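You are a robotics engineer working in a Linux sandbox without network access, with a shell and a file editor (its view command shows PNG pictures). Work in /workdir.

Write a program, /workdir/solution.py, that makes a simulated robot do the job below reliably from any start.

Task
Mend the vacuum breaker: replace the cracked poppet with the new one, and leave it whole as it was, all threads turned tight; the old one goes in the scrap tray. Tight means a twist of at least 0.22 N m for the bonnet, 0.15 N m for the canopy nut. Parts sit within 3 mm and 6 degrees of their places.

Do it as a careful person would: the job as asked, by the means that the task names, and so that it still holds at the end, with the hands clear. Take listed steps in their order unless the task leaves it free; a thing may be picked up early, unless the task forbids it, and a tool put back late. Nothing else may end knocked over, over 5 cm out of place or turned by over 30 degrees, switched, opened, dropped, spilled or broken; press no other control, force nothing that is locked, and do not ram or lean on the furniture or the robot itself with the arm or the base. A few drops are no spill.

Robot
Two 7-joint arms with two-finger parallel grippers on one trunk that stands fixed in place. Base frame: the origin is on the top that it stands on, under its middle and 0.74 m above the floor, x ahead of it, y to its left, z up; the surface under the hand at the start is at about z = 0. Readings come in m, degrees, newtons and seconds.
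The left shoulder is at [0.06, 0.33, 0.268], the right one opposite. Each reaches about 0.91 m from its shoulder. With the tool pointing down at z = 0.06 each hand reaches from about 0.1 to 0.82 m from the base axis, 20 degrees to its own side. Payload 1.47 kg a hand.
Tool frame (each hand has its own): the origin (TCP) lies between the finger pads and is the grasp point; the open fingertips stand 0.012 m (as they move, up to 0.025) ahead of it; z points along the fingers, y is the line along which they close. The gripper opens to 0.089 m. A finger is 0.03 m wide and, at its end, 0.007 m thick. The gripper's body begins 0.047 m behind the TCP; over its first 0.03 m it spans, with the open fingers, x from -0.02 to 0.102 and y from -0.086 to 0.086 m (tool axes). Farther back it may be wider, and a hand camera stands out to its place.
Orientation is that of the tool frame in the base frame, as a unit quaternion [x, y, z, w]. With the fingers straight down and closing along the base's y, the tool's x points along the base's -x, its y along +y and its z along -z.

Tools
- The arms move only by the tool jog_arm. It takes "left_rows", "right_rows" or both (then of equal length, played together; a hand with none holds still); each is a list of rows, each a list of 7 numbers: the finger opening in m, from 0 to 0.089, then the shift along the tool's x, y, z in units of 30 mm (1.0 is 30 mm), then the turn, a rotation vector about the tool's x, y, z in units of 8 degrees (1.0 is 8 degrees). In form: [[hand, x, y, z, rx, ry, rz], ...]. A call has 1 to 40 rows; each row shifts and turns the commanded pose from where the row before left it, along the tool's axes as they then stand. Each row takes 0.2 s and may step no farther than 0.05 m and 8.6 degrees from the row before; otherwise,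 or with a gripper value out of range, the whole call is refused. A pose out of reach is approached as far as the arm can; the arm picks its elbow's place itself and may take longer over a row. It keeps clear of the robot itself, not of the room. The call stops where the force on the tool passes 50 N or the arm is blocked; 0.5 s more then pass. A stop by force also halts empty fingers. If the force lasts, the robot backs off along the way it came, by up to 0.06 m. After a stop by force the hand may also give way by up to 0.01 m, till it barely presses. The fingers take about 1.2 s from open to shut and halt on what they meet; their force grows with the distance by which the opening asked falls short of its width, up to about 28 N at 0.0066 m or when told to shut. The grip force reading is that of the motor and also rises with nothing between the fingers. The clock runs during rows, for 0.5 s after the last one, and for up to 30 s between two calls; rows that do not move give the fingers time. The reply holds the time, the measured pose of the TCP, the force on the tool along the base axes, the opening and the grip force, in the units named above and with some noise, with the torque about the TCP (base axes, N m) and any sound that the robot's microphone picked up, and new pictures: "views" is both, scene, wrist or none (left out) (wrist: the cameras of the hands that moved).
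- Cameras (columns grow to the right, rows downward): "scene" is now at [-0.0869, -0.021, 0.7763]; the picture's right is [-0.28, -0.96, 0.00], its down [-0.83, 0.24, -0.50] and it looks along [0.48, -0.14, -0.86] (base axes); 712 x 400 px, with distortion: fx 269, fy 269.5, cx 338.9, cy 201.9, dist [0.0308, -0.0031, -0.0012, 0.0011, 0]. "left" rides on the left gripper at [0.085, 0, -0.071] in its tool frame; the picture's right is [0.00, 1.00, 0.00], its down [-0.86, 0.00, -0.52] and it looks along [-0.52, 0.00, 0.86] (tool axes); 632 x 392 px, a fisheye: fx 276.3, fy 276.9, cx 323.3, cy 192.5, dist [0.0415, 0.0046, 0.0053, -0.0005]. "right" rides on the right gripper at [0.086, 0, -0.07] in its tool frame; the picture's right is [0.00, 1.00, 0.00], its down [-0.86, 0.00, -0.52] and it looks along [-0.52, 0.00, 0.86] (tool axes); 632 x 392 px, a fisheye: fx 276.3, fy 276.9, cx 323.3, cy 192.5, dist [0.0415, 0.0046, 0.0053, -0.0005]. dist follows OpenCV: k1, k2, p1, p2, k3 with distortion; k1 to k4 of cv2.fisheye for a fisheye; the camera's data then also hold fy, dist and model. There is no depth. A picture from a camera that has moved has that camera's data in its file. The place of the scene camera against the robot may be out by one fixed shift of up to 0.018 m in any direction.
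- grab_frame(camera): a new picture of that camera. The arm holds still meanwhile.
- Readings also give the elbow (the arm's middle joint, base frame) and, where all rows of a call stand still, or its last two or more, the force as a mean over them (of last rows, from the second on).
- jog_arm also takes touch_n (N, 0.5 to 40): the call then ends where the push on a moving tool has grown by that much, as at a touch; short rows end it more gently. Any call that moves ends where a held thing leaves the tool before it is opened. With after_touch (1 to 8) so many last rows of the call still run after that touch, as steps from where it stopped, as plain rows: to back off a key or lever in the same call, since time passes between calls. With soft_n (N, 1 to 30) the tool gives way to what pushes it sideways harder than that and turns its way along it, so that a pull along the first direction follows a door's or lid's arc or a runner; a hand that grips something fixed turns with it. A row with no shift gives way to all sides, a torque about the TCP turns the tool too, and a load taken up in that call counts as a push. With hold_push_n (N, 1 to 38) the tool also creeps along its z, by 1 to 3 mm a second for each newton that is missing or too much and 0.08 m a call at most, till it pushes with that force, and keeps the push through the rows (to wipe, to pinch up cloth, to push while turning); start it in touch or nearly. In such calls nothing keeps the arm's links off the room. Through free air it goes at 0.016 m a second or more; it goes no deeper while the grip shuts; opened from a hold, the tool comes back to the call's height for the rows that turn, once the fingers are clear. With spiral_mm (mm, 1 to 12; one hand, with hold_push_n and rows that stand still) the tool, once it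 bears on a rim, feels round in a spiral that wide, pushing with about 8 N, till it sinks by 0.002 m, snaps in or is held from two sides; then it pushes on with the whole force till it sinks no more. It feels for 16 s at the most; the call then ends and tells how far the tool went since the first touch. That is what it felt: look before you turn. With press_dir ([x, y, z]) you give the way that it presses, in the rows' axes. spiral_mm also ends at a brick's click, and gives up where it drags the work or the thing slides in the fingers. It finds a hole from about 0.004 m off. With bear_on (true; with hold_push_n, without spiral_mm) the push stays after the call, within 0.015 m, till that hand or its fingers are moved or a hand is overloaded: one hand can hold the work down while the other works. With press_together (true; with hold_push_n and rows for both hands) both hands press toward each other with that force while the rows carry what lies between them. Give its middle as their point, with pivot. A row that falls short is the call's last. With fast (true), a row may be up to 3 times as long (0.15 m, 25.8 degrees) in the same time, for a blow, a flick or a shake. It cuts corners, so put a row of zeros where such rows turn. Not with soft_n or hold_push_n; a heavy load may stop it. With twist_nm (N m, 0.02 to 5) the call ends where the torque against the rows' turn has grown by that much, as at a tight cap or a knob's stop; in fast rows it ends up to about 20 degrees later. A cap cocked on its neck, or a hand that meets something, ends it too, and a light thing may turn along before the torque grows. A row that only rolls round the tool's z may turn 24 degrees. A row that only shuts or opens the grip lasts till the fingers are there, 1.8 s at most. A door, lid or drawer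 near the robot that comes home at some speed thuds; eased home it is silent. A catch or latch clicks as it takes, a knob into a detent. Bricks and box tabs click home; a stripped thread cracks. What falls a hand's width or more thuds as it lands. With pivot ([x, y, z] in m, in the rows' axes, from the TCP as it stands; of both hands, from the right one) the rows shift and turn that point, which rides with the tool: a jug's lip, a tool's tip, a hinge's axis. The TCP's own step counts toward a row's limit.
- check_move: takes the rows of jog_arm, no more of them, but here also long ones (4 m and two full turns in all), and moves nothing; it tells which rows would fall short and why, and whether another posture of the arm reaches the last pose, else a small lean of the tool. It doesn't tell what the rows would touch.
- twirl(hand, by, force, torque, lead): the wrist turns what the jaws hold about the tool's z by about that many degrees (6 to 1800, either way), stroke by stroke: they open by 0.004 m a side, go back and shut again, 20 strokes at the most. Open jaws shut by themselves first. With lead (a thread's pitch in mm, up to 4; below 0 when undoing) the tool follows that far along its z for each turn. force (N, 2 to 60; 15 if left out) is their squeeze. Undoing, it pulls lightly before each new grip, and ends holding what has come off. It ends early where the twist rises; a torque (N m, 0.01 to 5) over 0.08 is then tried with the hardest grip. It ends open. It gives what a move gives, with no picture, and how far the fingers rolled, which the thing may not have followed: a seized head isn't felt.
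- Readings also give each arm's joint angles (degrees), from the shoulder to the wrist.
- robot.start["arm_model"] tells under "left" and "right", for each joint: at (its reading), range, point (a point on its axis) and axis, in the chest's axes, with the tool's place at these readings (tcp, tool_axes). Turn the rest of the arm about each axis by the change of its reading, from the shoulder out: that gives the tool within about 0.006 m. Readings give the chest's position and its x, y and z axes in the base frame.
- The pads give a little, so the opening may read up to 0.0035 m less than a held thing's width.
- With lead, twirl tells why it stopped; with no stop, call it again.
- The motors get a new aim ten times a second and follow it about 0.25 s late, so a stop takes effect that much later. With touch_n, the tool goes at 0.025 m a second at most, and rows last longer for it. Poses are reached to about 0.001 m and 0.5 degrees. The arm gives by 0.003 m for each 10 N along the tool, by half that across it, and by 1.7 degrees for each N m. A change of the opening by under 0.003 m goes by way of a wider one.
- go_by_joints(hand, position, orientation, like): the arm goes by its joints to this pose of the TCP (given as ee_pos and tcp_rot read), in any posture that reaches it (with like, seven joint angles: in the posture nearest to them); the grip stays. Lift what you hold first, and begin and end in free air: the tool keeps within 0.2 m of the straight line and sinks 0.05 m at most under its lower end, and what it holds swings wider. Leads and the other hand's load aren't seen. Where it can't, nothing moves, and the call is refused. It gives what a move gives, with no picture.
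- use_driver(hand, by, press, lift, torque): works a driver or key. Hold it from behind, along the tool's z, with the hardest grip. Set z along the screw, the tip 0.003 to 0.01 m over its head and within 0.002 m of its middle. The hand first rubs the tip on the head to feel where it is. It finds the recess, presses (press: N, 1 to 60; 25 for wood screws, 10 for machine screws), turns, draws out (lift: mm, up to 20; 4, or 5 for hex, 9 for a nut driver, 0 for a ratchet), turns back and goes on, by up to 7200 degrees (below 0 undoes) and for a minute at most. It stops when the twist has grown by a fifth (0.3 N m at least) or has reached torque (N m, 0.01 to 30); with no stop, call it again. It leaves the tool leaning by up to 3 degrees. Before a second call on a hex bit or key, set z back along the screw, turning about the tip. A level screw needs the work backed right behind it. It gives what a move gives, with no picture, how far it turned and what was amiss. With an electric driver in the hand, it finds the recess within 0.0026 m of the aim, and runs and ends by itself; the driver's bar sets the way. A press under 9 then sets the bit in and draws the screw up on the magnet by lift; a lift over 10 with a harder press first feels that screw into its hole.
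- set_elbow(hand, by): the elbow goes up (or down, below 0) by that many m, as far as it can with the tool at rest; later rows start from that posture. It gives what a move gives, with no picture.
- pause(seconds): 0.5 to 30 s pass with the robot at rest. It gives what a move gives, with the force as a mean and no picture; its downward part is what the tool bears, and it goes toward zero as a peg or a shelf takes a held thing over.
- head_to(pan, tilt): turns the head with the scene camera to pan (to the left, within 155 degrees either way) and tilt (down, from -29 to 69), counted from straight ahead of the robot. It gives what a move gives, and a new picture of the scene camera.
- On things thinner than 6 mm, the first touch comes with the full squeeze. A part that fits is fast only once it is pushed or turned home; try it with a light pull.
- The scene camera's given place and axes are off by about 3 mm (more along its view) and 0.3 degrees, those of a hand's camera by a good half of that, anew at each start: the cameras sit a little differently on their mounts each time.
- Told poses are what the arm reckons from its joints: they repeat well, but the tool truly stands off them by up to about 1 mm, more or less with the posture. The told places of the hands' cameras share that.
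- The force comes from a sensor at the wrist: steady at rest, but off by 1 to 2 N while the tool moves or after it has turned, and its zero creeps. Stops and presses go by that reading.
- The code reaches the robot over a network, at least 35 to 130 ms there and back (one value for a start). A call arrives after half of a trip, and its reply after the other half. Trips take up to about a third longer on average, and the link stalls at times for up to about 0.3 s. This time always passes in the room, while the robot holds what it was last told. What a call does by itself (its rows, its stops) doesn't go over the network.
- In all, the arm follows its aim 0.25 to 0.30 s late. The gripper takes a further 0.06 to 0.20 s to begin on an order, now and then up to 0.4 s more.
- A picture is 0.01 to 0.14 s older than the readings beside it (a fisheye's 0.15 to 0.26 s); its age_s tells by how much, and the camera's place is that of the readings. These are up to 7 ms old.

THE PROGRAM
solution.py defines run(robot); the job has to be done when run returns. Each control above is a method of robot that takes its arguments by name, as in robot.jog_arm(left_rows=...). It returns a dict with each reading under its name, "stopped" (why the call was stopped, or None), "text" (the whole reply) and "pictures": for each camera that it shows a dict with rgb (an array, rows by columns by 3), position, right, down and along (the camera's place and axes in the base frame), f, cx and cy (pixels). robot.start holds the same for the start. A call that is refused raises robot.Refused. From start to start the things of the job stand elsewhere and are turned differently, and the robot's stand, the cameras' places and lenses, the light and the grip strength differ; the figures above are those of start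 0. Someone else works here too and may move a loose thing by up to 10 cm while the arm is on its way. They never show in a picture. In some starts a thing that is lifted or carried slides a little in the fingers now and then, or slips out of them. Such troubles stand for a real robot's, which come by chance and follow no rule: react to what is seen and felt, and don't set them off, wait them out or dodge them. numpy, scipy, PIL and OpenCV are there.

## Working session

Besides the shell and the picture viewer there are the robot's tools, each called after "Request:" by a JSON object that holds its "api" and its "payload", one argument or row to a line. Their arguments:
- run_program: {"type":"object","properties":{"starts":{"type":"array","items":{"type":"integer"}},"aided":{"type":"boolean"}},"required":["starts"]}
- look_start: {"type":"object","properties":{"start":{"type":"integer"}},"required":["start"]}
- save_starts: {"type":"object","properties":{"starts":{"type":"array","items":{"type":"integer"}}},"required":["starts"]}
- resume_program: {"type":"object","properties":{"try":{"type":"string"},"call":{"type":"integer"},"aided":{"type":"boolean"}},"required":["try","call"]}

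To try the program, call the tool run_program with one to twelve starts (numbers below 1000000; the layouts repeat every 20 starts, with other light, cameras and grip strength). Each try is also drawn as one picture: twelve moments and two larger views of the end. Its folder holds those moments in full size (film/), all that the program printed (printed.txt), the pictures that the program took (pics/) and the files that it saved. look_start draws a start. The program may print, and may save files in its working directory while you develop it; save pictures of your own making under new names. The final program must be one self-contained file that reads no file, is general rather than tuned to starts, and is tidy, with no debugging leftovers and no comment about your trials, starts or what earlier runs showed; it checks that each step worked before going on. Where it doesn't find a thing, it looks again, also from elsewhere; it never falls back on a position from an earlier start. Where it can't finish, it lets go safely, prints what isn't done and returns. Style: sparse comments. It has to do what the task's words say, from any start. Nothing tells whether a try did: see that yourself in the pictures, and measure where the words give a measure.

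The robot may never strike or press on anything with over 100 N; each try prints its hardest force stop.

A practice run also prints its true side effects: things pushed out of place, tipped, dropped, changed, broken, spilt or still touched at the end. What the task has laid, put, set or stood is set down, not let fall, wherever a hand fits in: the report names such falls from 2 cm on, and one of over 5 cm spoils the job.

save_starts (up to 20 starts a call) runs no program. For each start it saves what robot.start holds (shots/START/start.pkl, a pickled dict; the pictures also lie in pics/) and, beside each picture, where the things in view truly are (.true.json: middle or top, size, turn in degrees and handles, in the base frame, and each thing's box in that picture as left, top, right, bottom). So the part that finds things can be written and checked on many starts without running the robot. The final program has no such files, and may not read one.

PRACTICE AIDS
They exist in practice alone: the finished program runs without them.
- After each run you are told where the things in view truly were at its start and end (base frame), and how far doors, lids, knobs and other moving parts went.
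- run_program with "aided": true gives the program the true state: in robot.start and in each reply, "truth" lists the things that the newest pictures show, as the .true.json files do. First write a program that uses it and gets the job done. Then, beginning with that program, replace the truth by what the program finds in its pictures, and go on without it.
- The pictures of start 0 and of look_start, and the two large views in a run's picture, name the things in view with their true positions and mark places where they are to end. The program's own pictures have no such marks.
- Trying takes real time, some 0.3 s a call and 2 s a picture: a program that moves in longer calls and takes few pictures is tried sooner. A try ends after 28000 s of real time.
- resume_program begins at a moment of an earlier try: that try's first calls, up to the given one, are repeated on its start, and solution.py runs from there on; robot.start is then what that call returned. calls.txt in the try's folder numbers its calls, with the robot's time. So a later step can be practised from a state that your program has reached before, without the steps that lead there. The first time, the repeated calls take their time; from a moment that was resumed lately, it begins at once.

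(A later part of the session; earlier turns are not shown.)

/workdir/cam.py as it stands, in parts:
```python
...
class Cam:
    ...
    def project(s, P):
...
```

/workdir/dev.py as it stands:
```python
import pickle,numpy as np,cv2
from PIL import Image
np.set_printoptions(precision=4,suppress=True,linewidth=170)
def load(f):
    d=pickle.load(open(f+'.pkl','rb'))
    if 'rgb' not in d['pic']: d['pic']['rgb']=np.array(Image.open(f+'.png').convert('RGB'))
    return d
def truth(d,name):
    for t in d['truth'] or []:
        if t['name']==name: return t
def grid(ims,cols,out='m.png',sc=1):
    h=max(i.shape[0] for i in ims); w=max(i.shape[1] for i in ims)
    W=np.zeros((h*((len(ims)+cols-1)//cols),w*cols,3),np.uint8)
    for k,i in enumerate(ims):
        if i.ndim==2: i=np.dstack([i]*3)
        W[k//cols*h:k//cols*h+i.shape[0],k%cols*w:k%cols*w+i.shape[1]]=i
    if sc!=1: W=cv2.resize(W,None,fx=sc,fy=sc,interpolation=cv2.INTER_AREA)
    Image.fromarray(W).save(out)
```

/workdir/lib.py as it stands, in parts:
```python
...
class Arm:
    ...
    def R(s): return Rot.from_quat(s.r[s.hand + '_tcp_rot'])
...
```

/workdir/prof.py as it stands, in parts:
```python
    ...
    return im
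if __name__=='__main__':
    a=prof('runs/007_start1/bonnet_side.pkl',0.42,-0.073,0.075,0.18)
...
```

View /workdir/m.png

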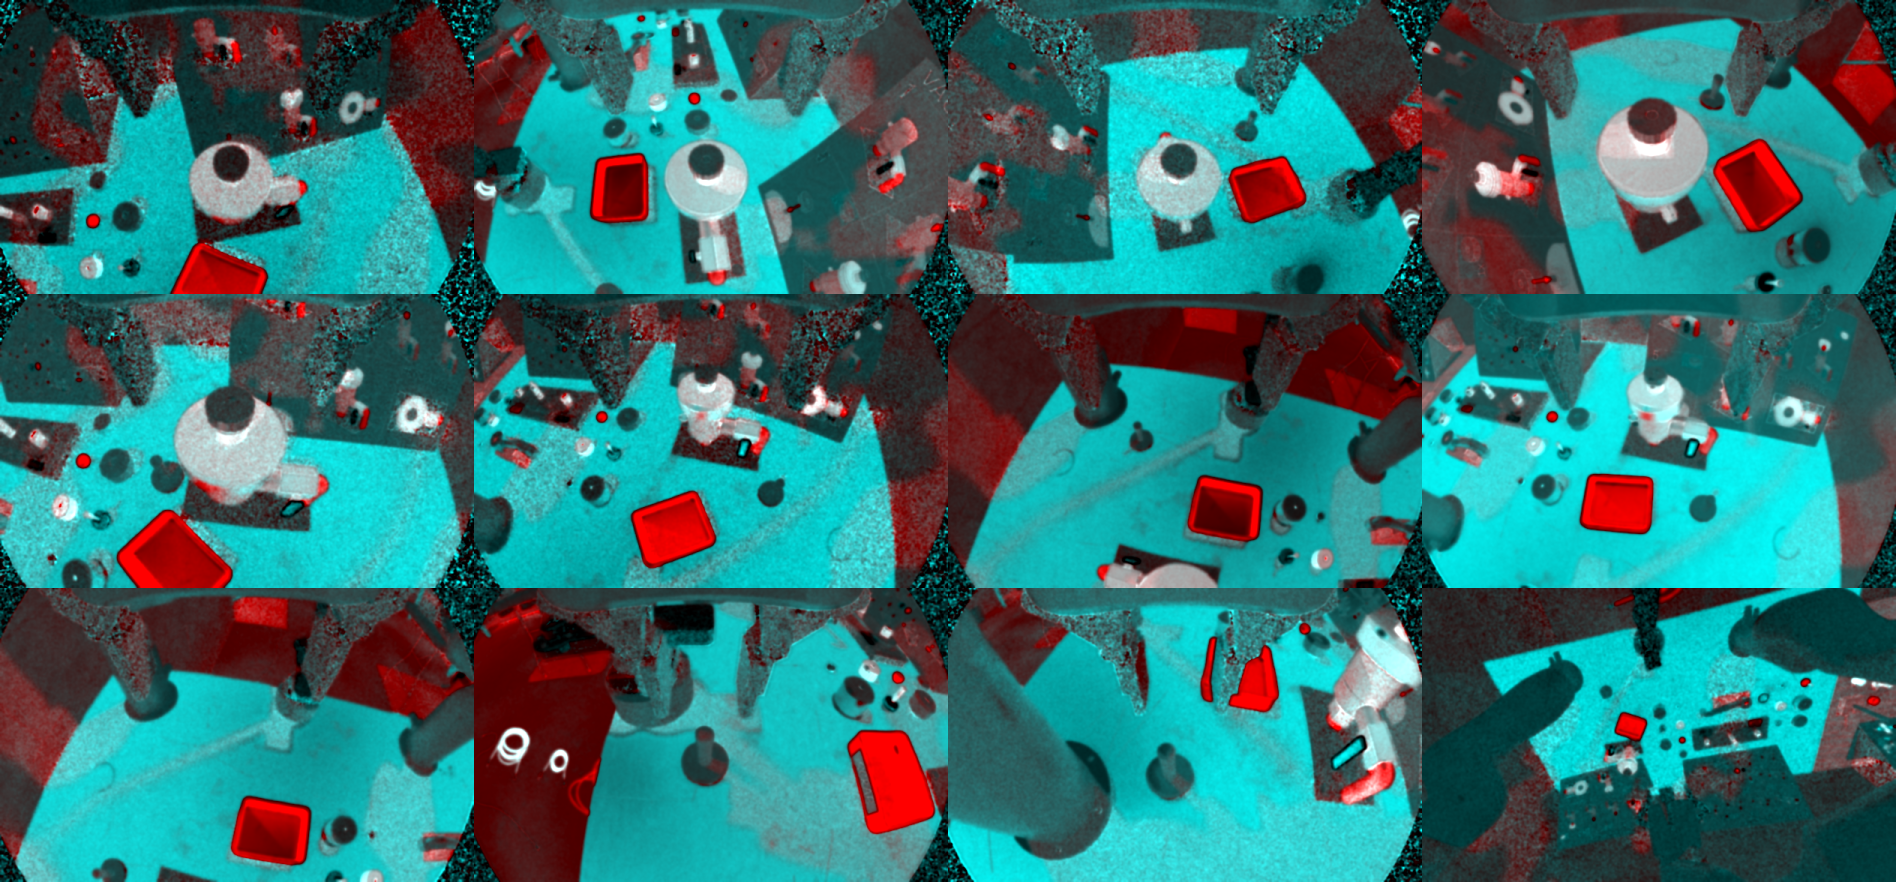

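```bash
mkdir -p /workdir/src; cd /workdir; cat > hough.py <<'E'
from dev import *; from cam import Cam
from scipy.spatial.transform import Rotation as Rot
from scipy.optimize import minimize
from scipy.ndimage import map_coordinates
def tensor(rgb,s=0.8):
    L=cv2.GaussianBlur(np.log(rgb.astype(np.float32)+20),(0,0),s)
    gx=cv2.Scharr(L,-1,1,0)/32; gy=cv2.Scharr(L,-1,0,1)/32
    return np.dstack([(gx*gx).mean(2),(gx*gy).mean(2),(gy*gy).mean(2)])
def circ(c,J,x,y,r,z,lo,hi,n=30):
    a0=np.arctan2(c.o[1]-y,c.o[0]-x); a=np.radians(np.linspace(lo,hi,n)); a=a0+np.concatenate([a,-a])
    r=np.asarray(r,float)[...,None]; z=np.asarray(z,float)[...,None]
    f=lambda a: c.project(np.stack([x+r*np.cos(a),y+r*np.sin(a),z+0*a],-1))
    uv=f(a); t=f(a+1e-3)-uv; t/=np.linalg.norm(t,axis=-1,keepdims=True)+1e-12
    j=[map_coordinates(J[...,k],[uv[...,1],uv[...,0]],order=1) for k in range(3)]
    e=np.sqrt(np.maximum(j[0]*t[...,1]**2-2*j[1]*t[...,0]*t[...,1]+j[2]*t[...,0]**2,0))
    return (e/(e+0.08)).mean(-1)
def views(fs):
    out=[]
    for f in fs:
        d=load(f); c=Cam(d['pic']); c.o0=c.o.copy(); c.R=Rot.from_quat(d['r']['left_tcp_rot']); c.J=tensor(c.rgb); c.J2=tensor(c.rgb,2.5); c.d=d; out.append(c)
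    return out
def calib(V,x,y,circles):
    def cost(p,k):
        s=0
        for c in V:
            c.o=c.o0+c.R.apply(p[2:]/1000)
            for r,z,lo,hi in circles: s+=circ(c,getattr(c,k),x+p[0]/1000,y+p[1]/1000,r,z,lo,hi)
        return -s/len(V)
    p=np.zeros(5)
    for k in('J2','J'): p=minimize(cost,p,args=(k,),method='Nelder-Mead',options=dict(initial_simplex=p+np.vstack([np.zeros(5),np.eye(5)]),xatol=0.03,fatol=1e-3)).x
    print(p,cost(p,'J')); return p
def show(H,rr,zz):
    im=cv2.resize((255*np.clip((H-H.min())/(H.max()-H.min()),0,1)**2).astype(np.uint8),None,fx=4,fy=4); im=np.dstack([im]*3)
    for i,z in enumerate(zz):
        if abs(z*1000/5-round(z*1000/5))<0.01:
            cv2.putText(im,f'{z*1000:.0f}',(0,i*4+6),0,0.4,(255,255,0))
            for j,r in enumerate(rr):
                if abs(r*1000/5-round(r*1000/5))<0.01: cv2.circle(im,(j*4+2,i*4+2),1,(255,0,0),-1); cv2.putText(im,f'{r*1000:.0f}',(j*4-5,10),0,0.4,(255,255,0))
    return im
if __name__=='__main__':
    rr=np.arange(0.001,0.046,0.00025); zz=np.arange(0.18,0.115,-0.00025); r,z=np.meshgrid(rr,zz); H=[0,0,0]
    for s in (0,2,3,4,5,7):
        V=views([f'runs/011_start{s}/cal{i}' for i in range(7)]); x,y,_=truth(V[0].d,'canopy')['centre']
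        p=calib(V,x,y,[(0.0142,0.174,0,180),(0.042,0.140,0,130)])
        for c in V:
            for k,(lo,hi) in enumerate([(0,75),(0,180),(80,180)]): H[k]=H[k]+circ(c,c.J,x+p[0]/1000,y+p[1]/1000,r,z,lo,hi,12)
    grid([show(h,rr,zz) for h in H],3,sc=0.85)
E
time python3 hough.py
```

```text
[ 0.4383  1.588  -2.7208  0.0625  0.9997] -1.0473612371483438
[-0.7749 -0.5381 -1.1908  0.3513  0.8618] -1.0669048982220135
[-0.5246  0.6343 -0.614  -0.2261  0.654 ] -1.079977031288261
[ 1.6041  0.3287  0.3903 -0.9693  1.8769] -1.0300189101986117
[-0.3432  1.1829 -0.9562 -0.5436  1.4125] -1.0599225102283636
[ 0.8875  0.0746 -1.6732 -0.7676 -0.5107] -1.0534439442350865
real	0m36.681s
user	0m34.991s
sys	0m1.596s
```

View /workdir/m.png

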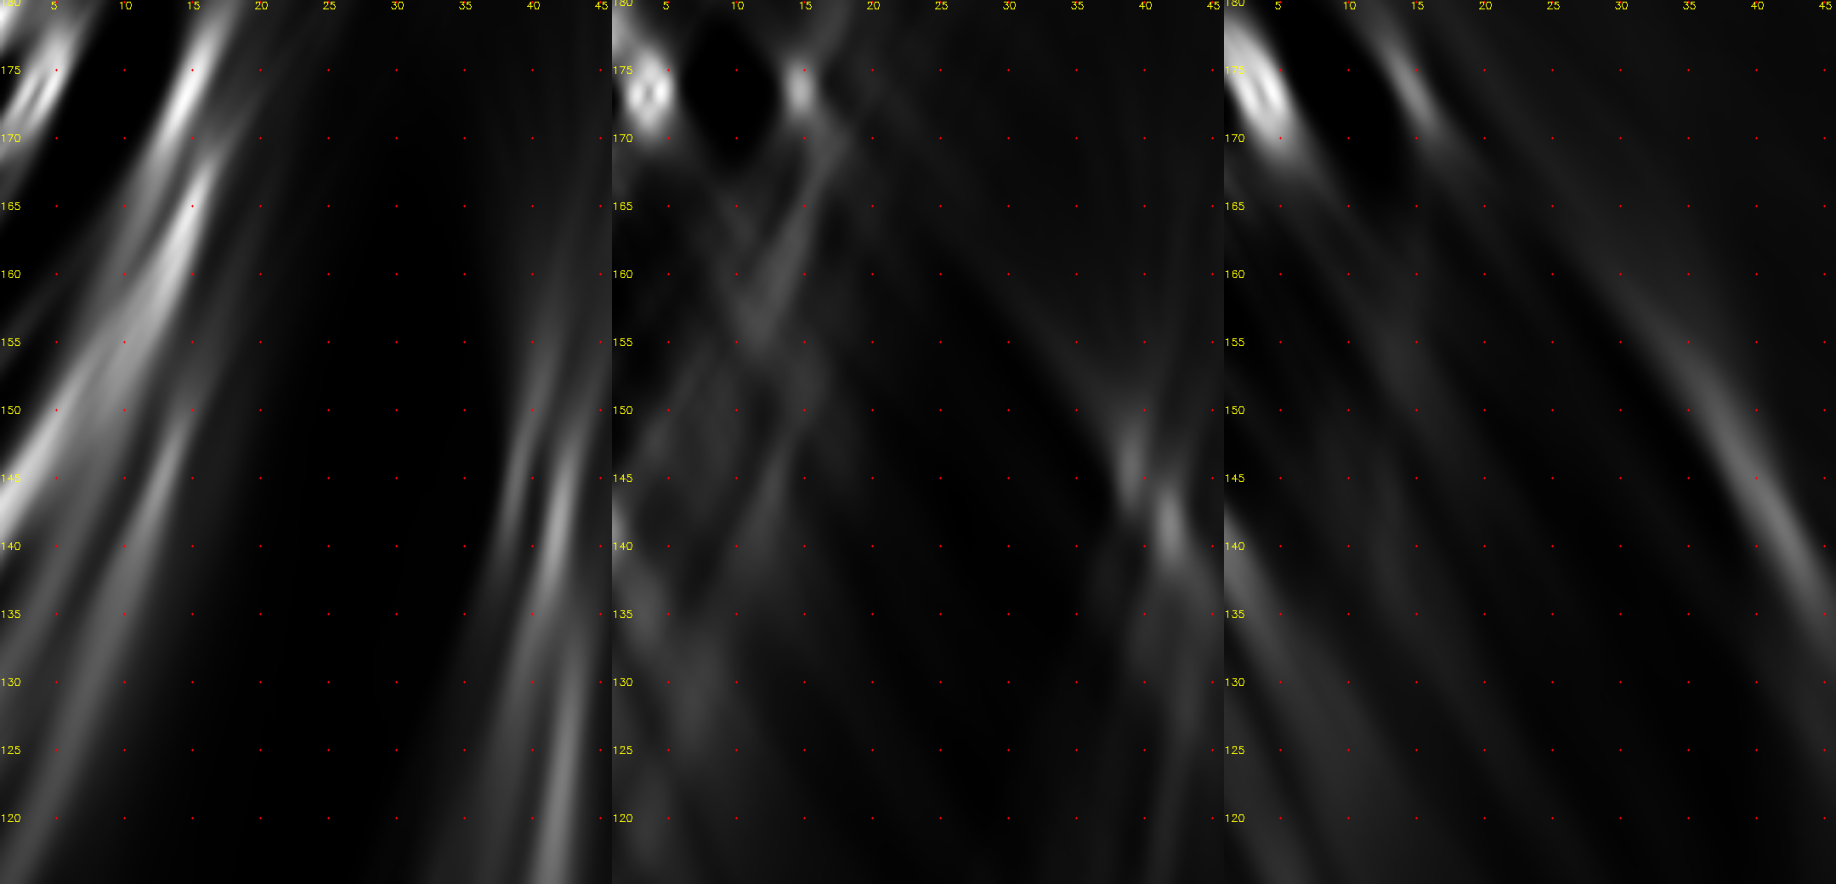

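```bash
cd /workdir && ls && cat lib.py && cat kin.py && cat cam.py && cat dev.py
```

```text
cam.py
dev.py
ex1.py
ex10.py
ex2.py
ex3.py
ex4.py
ex5.py
ex6.py
ex7.py
ex8.py
ex9.py
hough.py
kin.py
lib.py
m.png
m0.png
m1.png
mont.py
pics
prof.py
runs
shots
solution.py
src
start0
tab.py
tab.txt
import numpy as np, cv2, json, pickle
from scipy.spatial.transform import Rotation as Rot
from PIL import Image

def down(yaw, pitch=0.0):
    """Tool pointing down; yaw 0: camera on the -x side. pitch>0 leans the fingers forward (away from camera side)."""
    return Rot.from_euler('z', yaw, degrees=True) * Rot.from_euler('y', 180 - pitch, degrees=True)

class Arm:
    def __init__(s, robot, hand, shared):
        s.robot, s.hand, s.sh = robot, hand, shared
        s.grip = 0.089 if shared['r'][hand+'_opening']>0.088 else shared['r'][hand+'_opening']
    @property
    def r(s): return s.sh['r']
    @property
    def p(s): return np.array(s.r[s.hand + '_ee_pos'], float)
    @property
    def R(s): return Rot.from_quat(s.r[s.hand + '_tcp_rot'])
    @property
    def opening(s): return s.r[s.hand + '_opening']
    def jog(s, rows, **kw):
        r = s.robot.jog_arm(**{s.hand + '_rows': [[float(x) for x in q] for q in rows]}, **kw)
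        s.sh['r'] = r
        return r
    def rows(s, p, R=None, step=0.04, ang=8.0):
        p0, R0 = s.p, s.R
        R = R0 if R is None else R
        rv = (R0.inv() * R).as_rotvec()
        d = np.asarray(p, float) - p0
        n = int(max(1, np.ceil(np.linalg.norm(d) / step), np.ceil(np.degrees(np.linalg.norm(rv)) / ang)))
        out = []
        for i in range(n):
            Ri = R0 * Rot.from_rotvec(rv * i / n)
            out.append([s.grip, *(Ri.inv().apply(d / n) / 0.03), *(np.degrees(rv) / n / 8)])
        return out
    def move(s, p, R=None, step=0.04, ang=8.0, **kw):
        rows = s.rows(p, R, step, ang)
        for i in range(0, len(rows), 40):
            r = s.jog(rows[i:i + 40], **kw)
            if r['stopped']:
                break
        return r
    def set_grip(s, w, n=1):
        s.grip = w
        return s.jog([[w, 0, 0, 0, 0, 0, 0]] * n)
    def show(s, tag=''):
        r = s.r; h = s.hand
        e=(s.R*down(0).inv()).as_euler('xyz',degrees=True)
        print(tag, 't', r['time_s'], 'p', r[h + '_ee_pos'], 'e', e.round(1), 'F', r[h + '_force'], 'T', r[h + '_torque'], 'o', r[h + '_opening'], 'gf', r[h + '_gripper_force'], 'q', r[h + '_joint angles'], r['stopped'])
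    def snap(s, name):
        s.sh['r']=s.robot.pause(seconds=0.5)
        r = s.robot.grab_frame(camera=s.hand)
        pic = r['pictures'][s.hand]
        Image.fromarray(pic['rgb']).save(name + '.png')
        pickle.dump({'pic':pic,'truth':r.get('truth'),'r':{k:v for k,v in s.r.items() if k!='pictures'}}, open(name + '.pkl', 'wb'))
        return r
def T(r,name):
    for t in r.get('truth') or []:
        if t['name']==name: return t
def extra(r):
    print('   |',[l for l in r['text'].split('\n') if not l.startswith(('left_','right_','chest','head','time_s','hardest','stops'))])
def tr(r):
    for t in r['truth']:
        if any(k in t['name'] for k in('poppet','canopy')) or t['name']=='bonnet': print('    ',list(t.values()))
def tip(w): return 0.012+np.sqrt(0.055**2-(w/2-0.009)**2)-0.042039
import time
T0=time.time()
def brief(A,tag=''):
    r=A.r; h=A.hand
    e=(A.R*down(0).inv()).as_euler('xyz',degrees=True).round(1)
    s=' '.join(f"{t['name'][-6:]}:{t['centre']},{t['yaw']:.0f},{t['tilt']}" for t in r.get('truth',[]) if t['name'] in WATCH)
    print(tag,f"rt{time.time()-T0:.0f} t{r['time_s']}",r[h+'_ee_pos'],e,'F',r[h+'_force'],'T',r[h+'_torque'],'o',r[h+'_opening'],r[h+'_gripper_force'],'q7',r[h+'_joint angles'][6],s,r['stopped'] or '',r.get('sound',''), [l for l in r['text'].split('\n') if not l.startswith(('left','right','chest','head','time_s','hardest','stop'))] or '')
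WATCH=('bonnet','canopy nut')
WATCH=('bonnet','canopy nut','canopy','cracked poppet')
class Arm2(Arm):
    def __init__(s,*a):
        super().__init__(*a); s.sync()
    def sync(s):
        s.cp=np.array(s.r[s.hand + '_ee_pos'], float); s.cR=Rot.from_quat(s.r[s.hand + '_tcp_rot'])
    def jog(s, rows, **kw):
        r=super().jog(rows,**kw)
        for q in rows:
            s.cp=s.cp+s.cR.apply(np.array(q[1:4],float)*0.03); s.cR=s.cR*Rot.from_rotvec(np.radians(np.array(q[4:7],float)*8))
        s.grip=rows[-1][0]
        if r['stopped'] or 'hold_push_n' in kw: s.sync()
        return r
    def rows(s, p, R=None, step=0.04, ang=8.0):
        p0, R0 = s.cp, s.cR
        R = R0 if R is None else R
        rv = (R0.inv() * R).as_rotvec()
        d = np.asarray(p, float) - p0
        n = int(max(1, np.ceil(np.linalg.norm(d) / step), np.ceil(np.degrees(np.linalg.norm(rv)) / ang)))
        return [[s.grip, *((R0 * Rot.from_rotvec(rv * i / n)).inv().apply(d / n) / 0.03), *(np.degrees(rv) / n / 8)] for i in range(n)]
    def roll(s,deg,lead=0,**kw):
        n=int(np.ceil(abs(deg)/kw.pop('per',24)))
        return s.jog([[s.grip,0,0,-lead*deg/n/360/0.03,0,0,-deg/n/8]]*n,**kw)
    def q7(s): return s.r[s.hand+'_joint angles'][6]
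    def dz(s,d,**kw): return s.move(s.cp+[0,0,d],**kw)
np.set_printoptions(suppress=True)
_brief=brief
def brief(A,tag=''):
    r=A.r; st=r['stopped']
    if st: r['stopped']=st[:16]+st[29:90]
    _brief(A,tag); r['stopped']=st
SH=np.array([0.06,0.33])
def wrap(a): return (a+180)%360-180
def azi(p): return np.degrees(np.arctan2(p[1]-SH[1],p[0]-SH[0]))
class Arm3(Arm2):
    n=0
    def yaw(s): return (s.cR*down(0).inv()).as_euler('xyz',degrees=True)[2]
    def to(s,p,roll,**kw):
        now=s.q7()+wrap(s.yaw()-azi(s.cp)-180-s.q7())
        if abs(roll-now)>30: s.roll(roll-now)
        return s.move(p,down(roll+azi(p)+180),**kw)
    def snap(s,name):
        r=s.jog([[s.grip,0,0,0,0,0,0]],views='wrist'); s.keep(name,r,s.hand); return r
    def keep(s,name,r,cam):
        pic=r['pictures'][cam]
        Image.fromarray(pic['rgb']).save(name + '.png')
        pickle.dump({'pic':{k:v for k,v in pic.items() if k!='rgb'},'truth':r.get('truth'),'r':{k:v for k,v in r.items() if k!='pictures'}}, open(name + '.pkl', 'wb'))
def park(robot,sh):
    c=Chain(robot.start,'right'); q7=robot.start['right_joint angles'][6]; q=[30,0,0,35,0,100,np.clip(q7,-120,120)]
    p,R,P,_=c.forward(np.radians(q))
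    sh['r']=robot.go_by_joints(hand='right',position=p.tolist(),orientation=Rot.from_matrix(R).as_quat().tolist(),like=[float(v) for v in q])
    print('park',sh['r']['right_joint angles'],sh['r']['stopped'],[v for k,v in sh['r'].items() if k.startswith('hardest')])
import numpy as np
from scipy.spatial.transform import Rotation as Rot
class Chain:
    def __init__(self, start, hand):
        m = start['arm_model'][hand]
        origin, axes = np.array(start['chest position']), np.array(start['chest axes'])
        self.q0 = np.radians(m['at'])
        self.lo, self.hi = np.radians(m['range']).T
        self.points = origin + np.array(m['point']) @ axes
        self.axes = np.array(m['axis']) @ axes
        self.tcp = origin + np.array(m['tcp']) @ axes
        self.tool = (np.array(m['tool_axes']) @ axes).T
    def forward(self, q):
        R, t = np.eye(3), np.zeros(3)
        points, axes = [], []
        turns = Rot.from_rotvec(self.axes * (q - self.q0)[:, None]).as_matrix()
        for p, a, T in zip(self.points, self.axes, turns):
            points.append(R @ p + t); axes.append(R @ a)
            R, t = R @ T, R @ (p - T @ p) + t
        return R @ self.tcp + t, R @ self.tool, np.array(points), np.array(axes)
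import numpy as np, cv2, pickle
class Cam:
    def __init__(s, pic):
        s.rgb = pic.get('rgb'); s.o = np.array(pic['position'], float)
        M = np.array([pic['right'], pic['down'], pic['along']], float)
        u,_,vt=np.linalg.svd(M); s.M=u@vt
        s.f = np.array([pic['f'], pic.get('fy', pic['f'])]); s.c = np.array([pic['cx'], pic['cy']])
        s.k = np.array(pic['dist'], float); s.fish = pic['model'] == 'fisheye'
    def project(s, P):
        q = (np.asarray(P, float) - s.o) @ s.M.T
        if s.fish:
            r = np.hypot(q[..., 0], q[..., 1]) + 1e-12; t = np.arctan2(r, q[..., 2]); t2 = t * t
            d = t * (1 + t2 * (s.k[0] + t2 * (s.k[1] + t2 * (s.k[2] + t2 * s.k[3]))))
            return q[..., :2] * (d / r)[..., None] * s.f + s.c
        x, y = q[..., 0] / q[..., 2], q[..., 1] / q[..., 2]; r2 = x * x + y * y; k = s.k
        g = 1 + r2 * (k[0] + r2 * (k[1] + r2 * k[4]))
        return np.stack([x * g + 2 * k[2] * x * y + k[3] * (r2 + 2 * x * x), y * g + k[2] * (r2 + 2 * y * y) + 2 * k[3] * x * y], -1) * s.f + s.c
    def ray(s, uv):
        uv = np.asarray(uv, float)
        if s.fish:
            m = (uv - s.c) / s.f; d = np.linalg.norm(m, axis=-1) + 1e-12; t = d.copy()
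            for _ in range(8):
                t2 = t * t; t = d / (1 + t2 * (s.k[0] + t2 * (s.k[1] + t2 * (s.k[2] + t2 * s.k[3]))))
            v = np.concatenate([m * (np.sin(t) / d)[..., None], np.cos(t)[..., None]], -1)
        else:
            K = np.array([[s.f[0], 0, s.c[0]], [0, s.f[1], s.c[1]], [0, 0, 1]])
            m = cv2.undistortPoints(uv.reshape(-1, 1, 2), K, s.k).reshape(uv.shape)
            v = np.concatenate([m, np.ones(m.shape[:-1] + (1,))], -1); v /= np.linalg.norm(v, axis=-1, keepdims=True)
        return v @ s.M
    def at(s, uv, z):
        v = s.ray(uv); return s.o + v * ((z - s.o[2]) / v[..., 2])[..., None]
import pickle,numpy as np,cv2
from PIL import Image
np.set_printoptions(precision=4,suppress=True,linewidth=170)
def load(f):
    d=pickle.load(open(f+'.pkl','rb'))
    if 'rgb' not in d['pic']: d['pic']['rgb']=np.array(Image.open(f+'.png').convert('RGB'))
    return d
def truth(d,name):
    for t in d['truth'] or []:
        if t['name']==name: return t
def grid(ims,cols,out='m.png',sc=1):
    h=max(i.shape[0] for i in ims); w=max(i.shape[1] for i in ims)
    W=np.zeros((h*((len(ims)+cols-1)//cols),w*cols,3),np.uint8)
    for k,i in enumerate(ims):
        if i.ndim==2: i=np.dstack([i]*3)
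        W[k//cols*h:k//cols*h+i.shape[0],k%cols*w:k%cols*w+i.shape[1]]=i
    if sc!=1: W=cv2.resize(W,None,fx=sc,fy=sc,interpolation=cv2.INTER_AREA)
    Image.fromarray(W).save(out)
```

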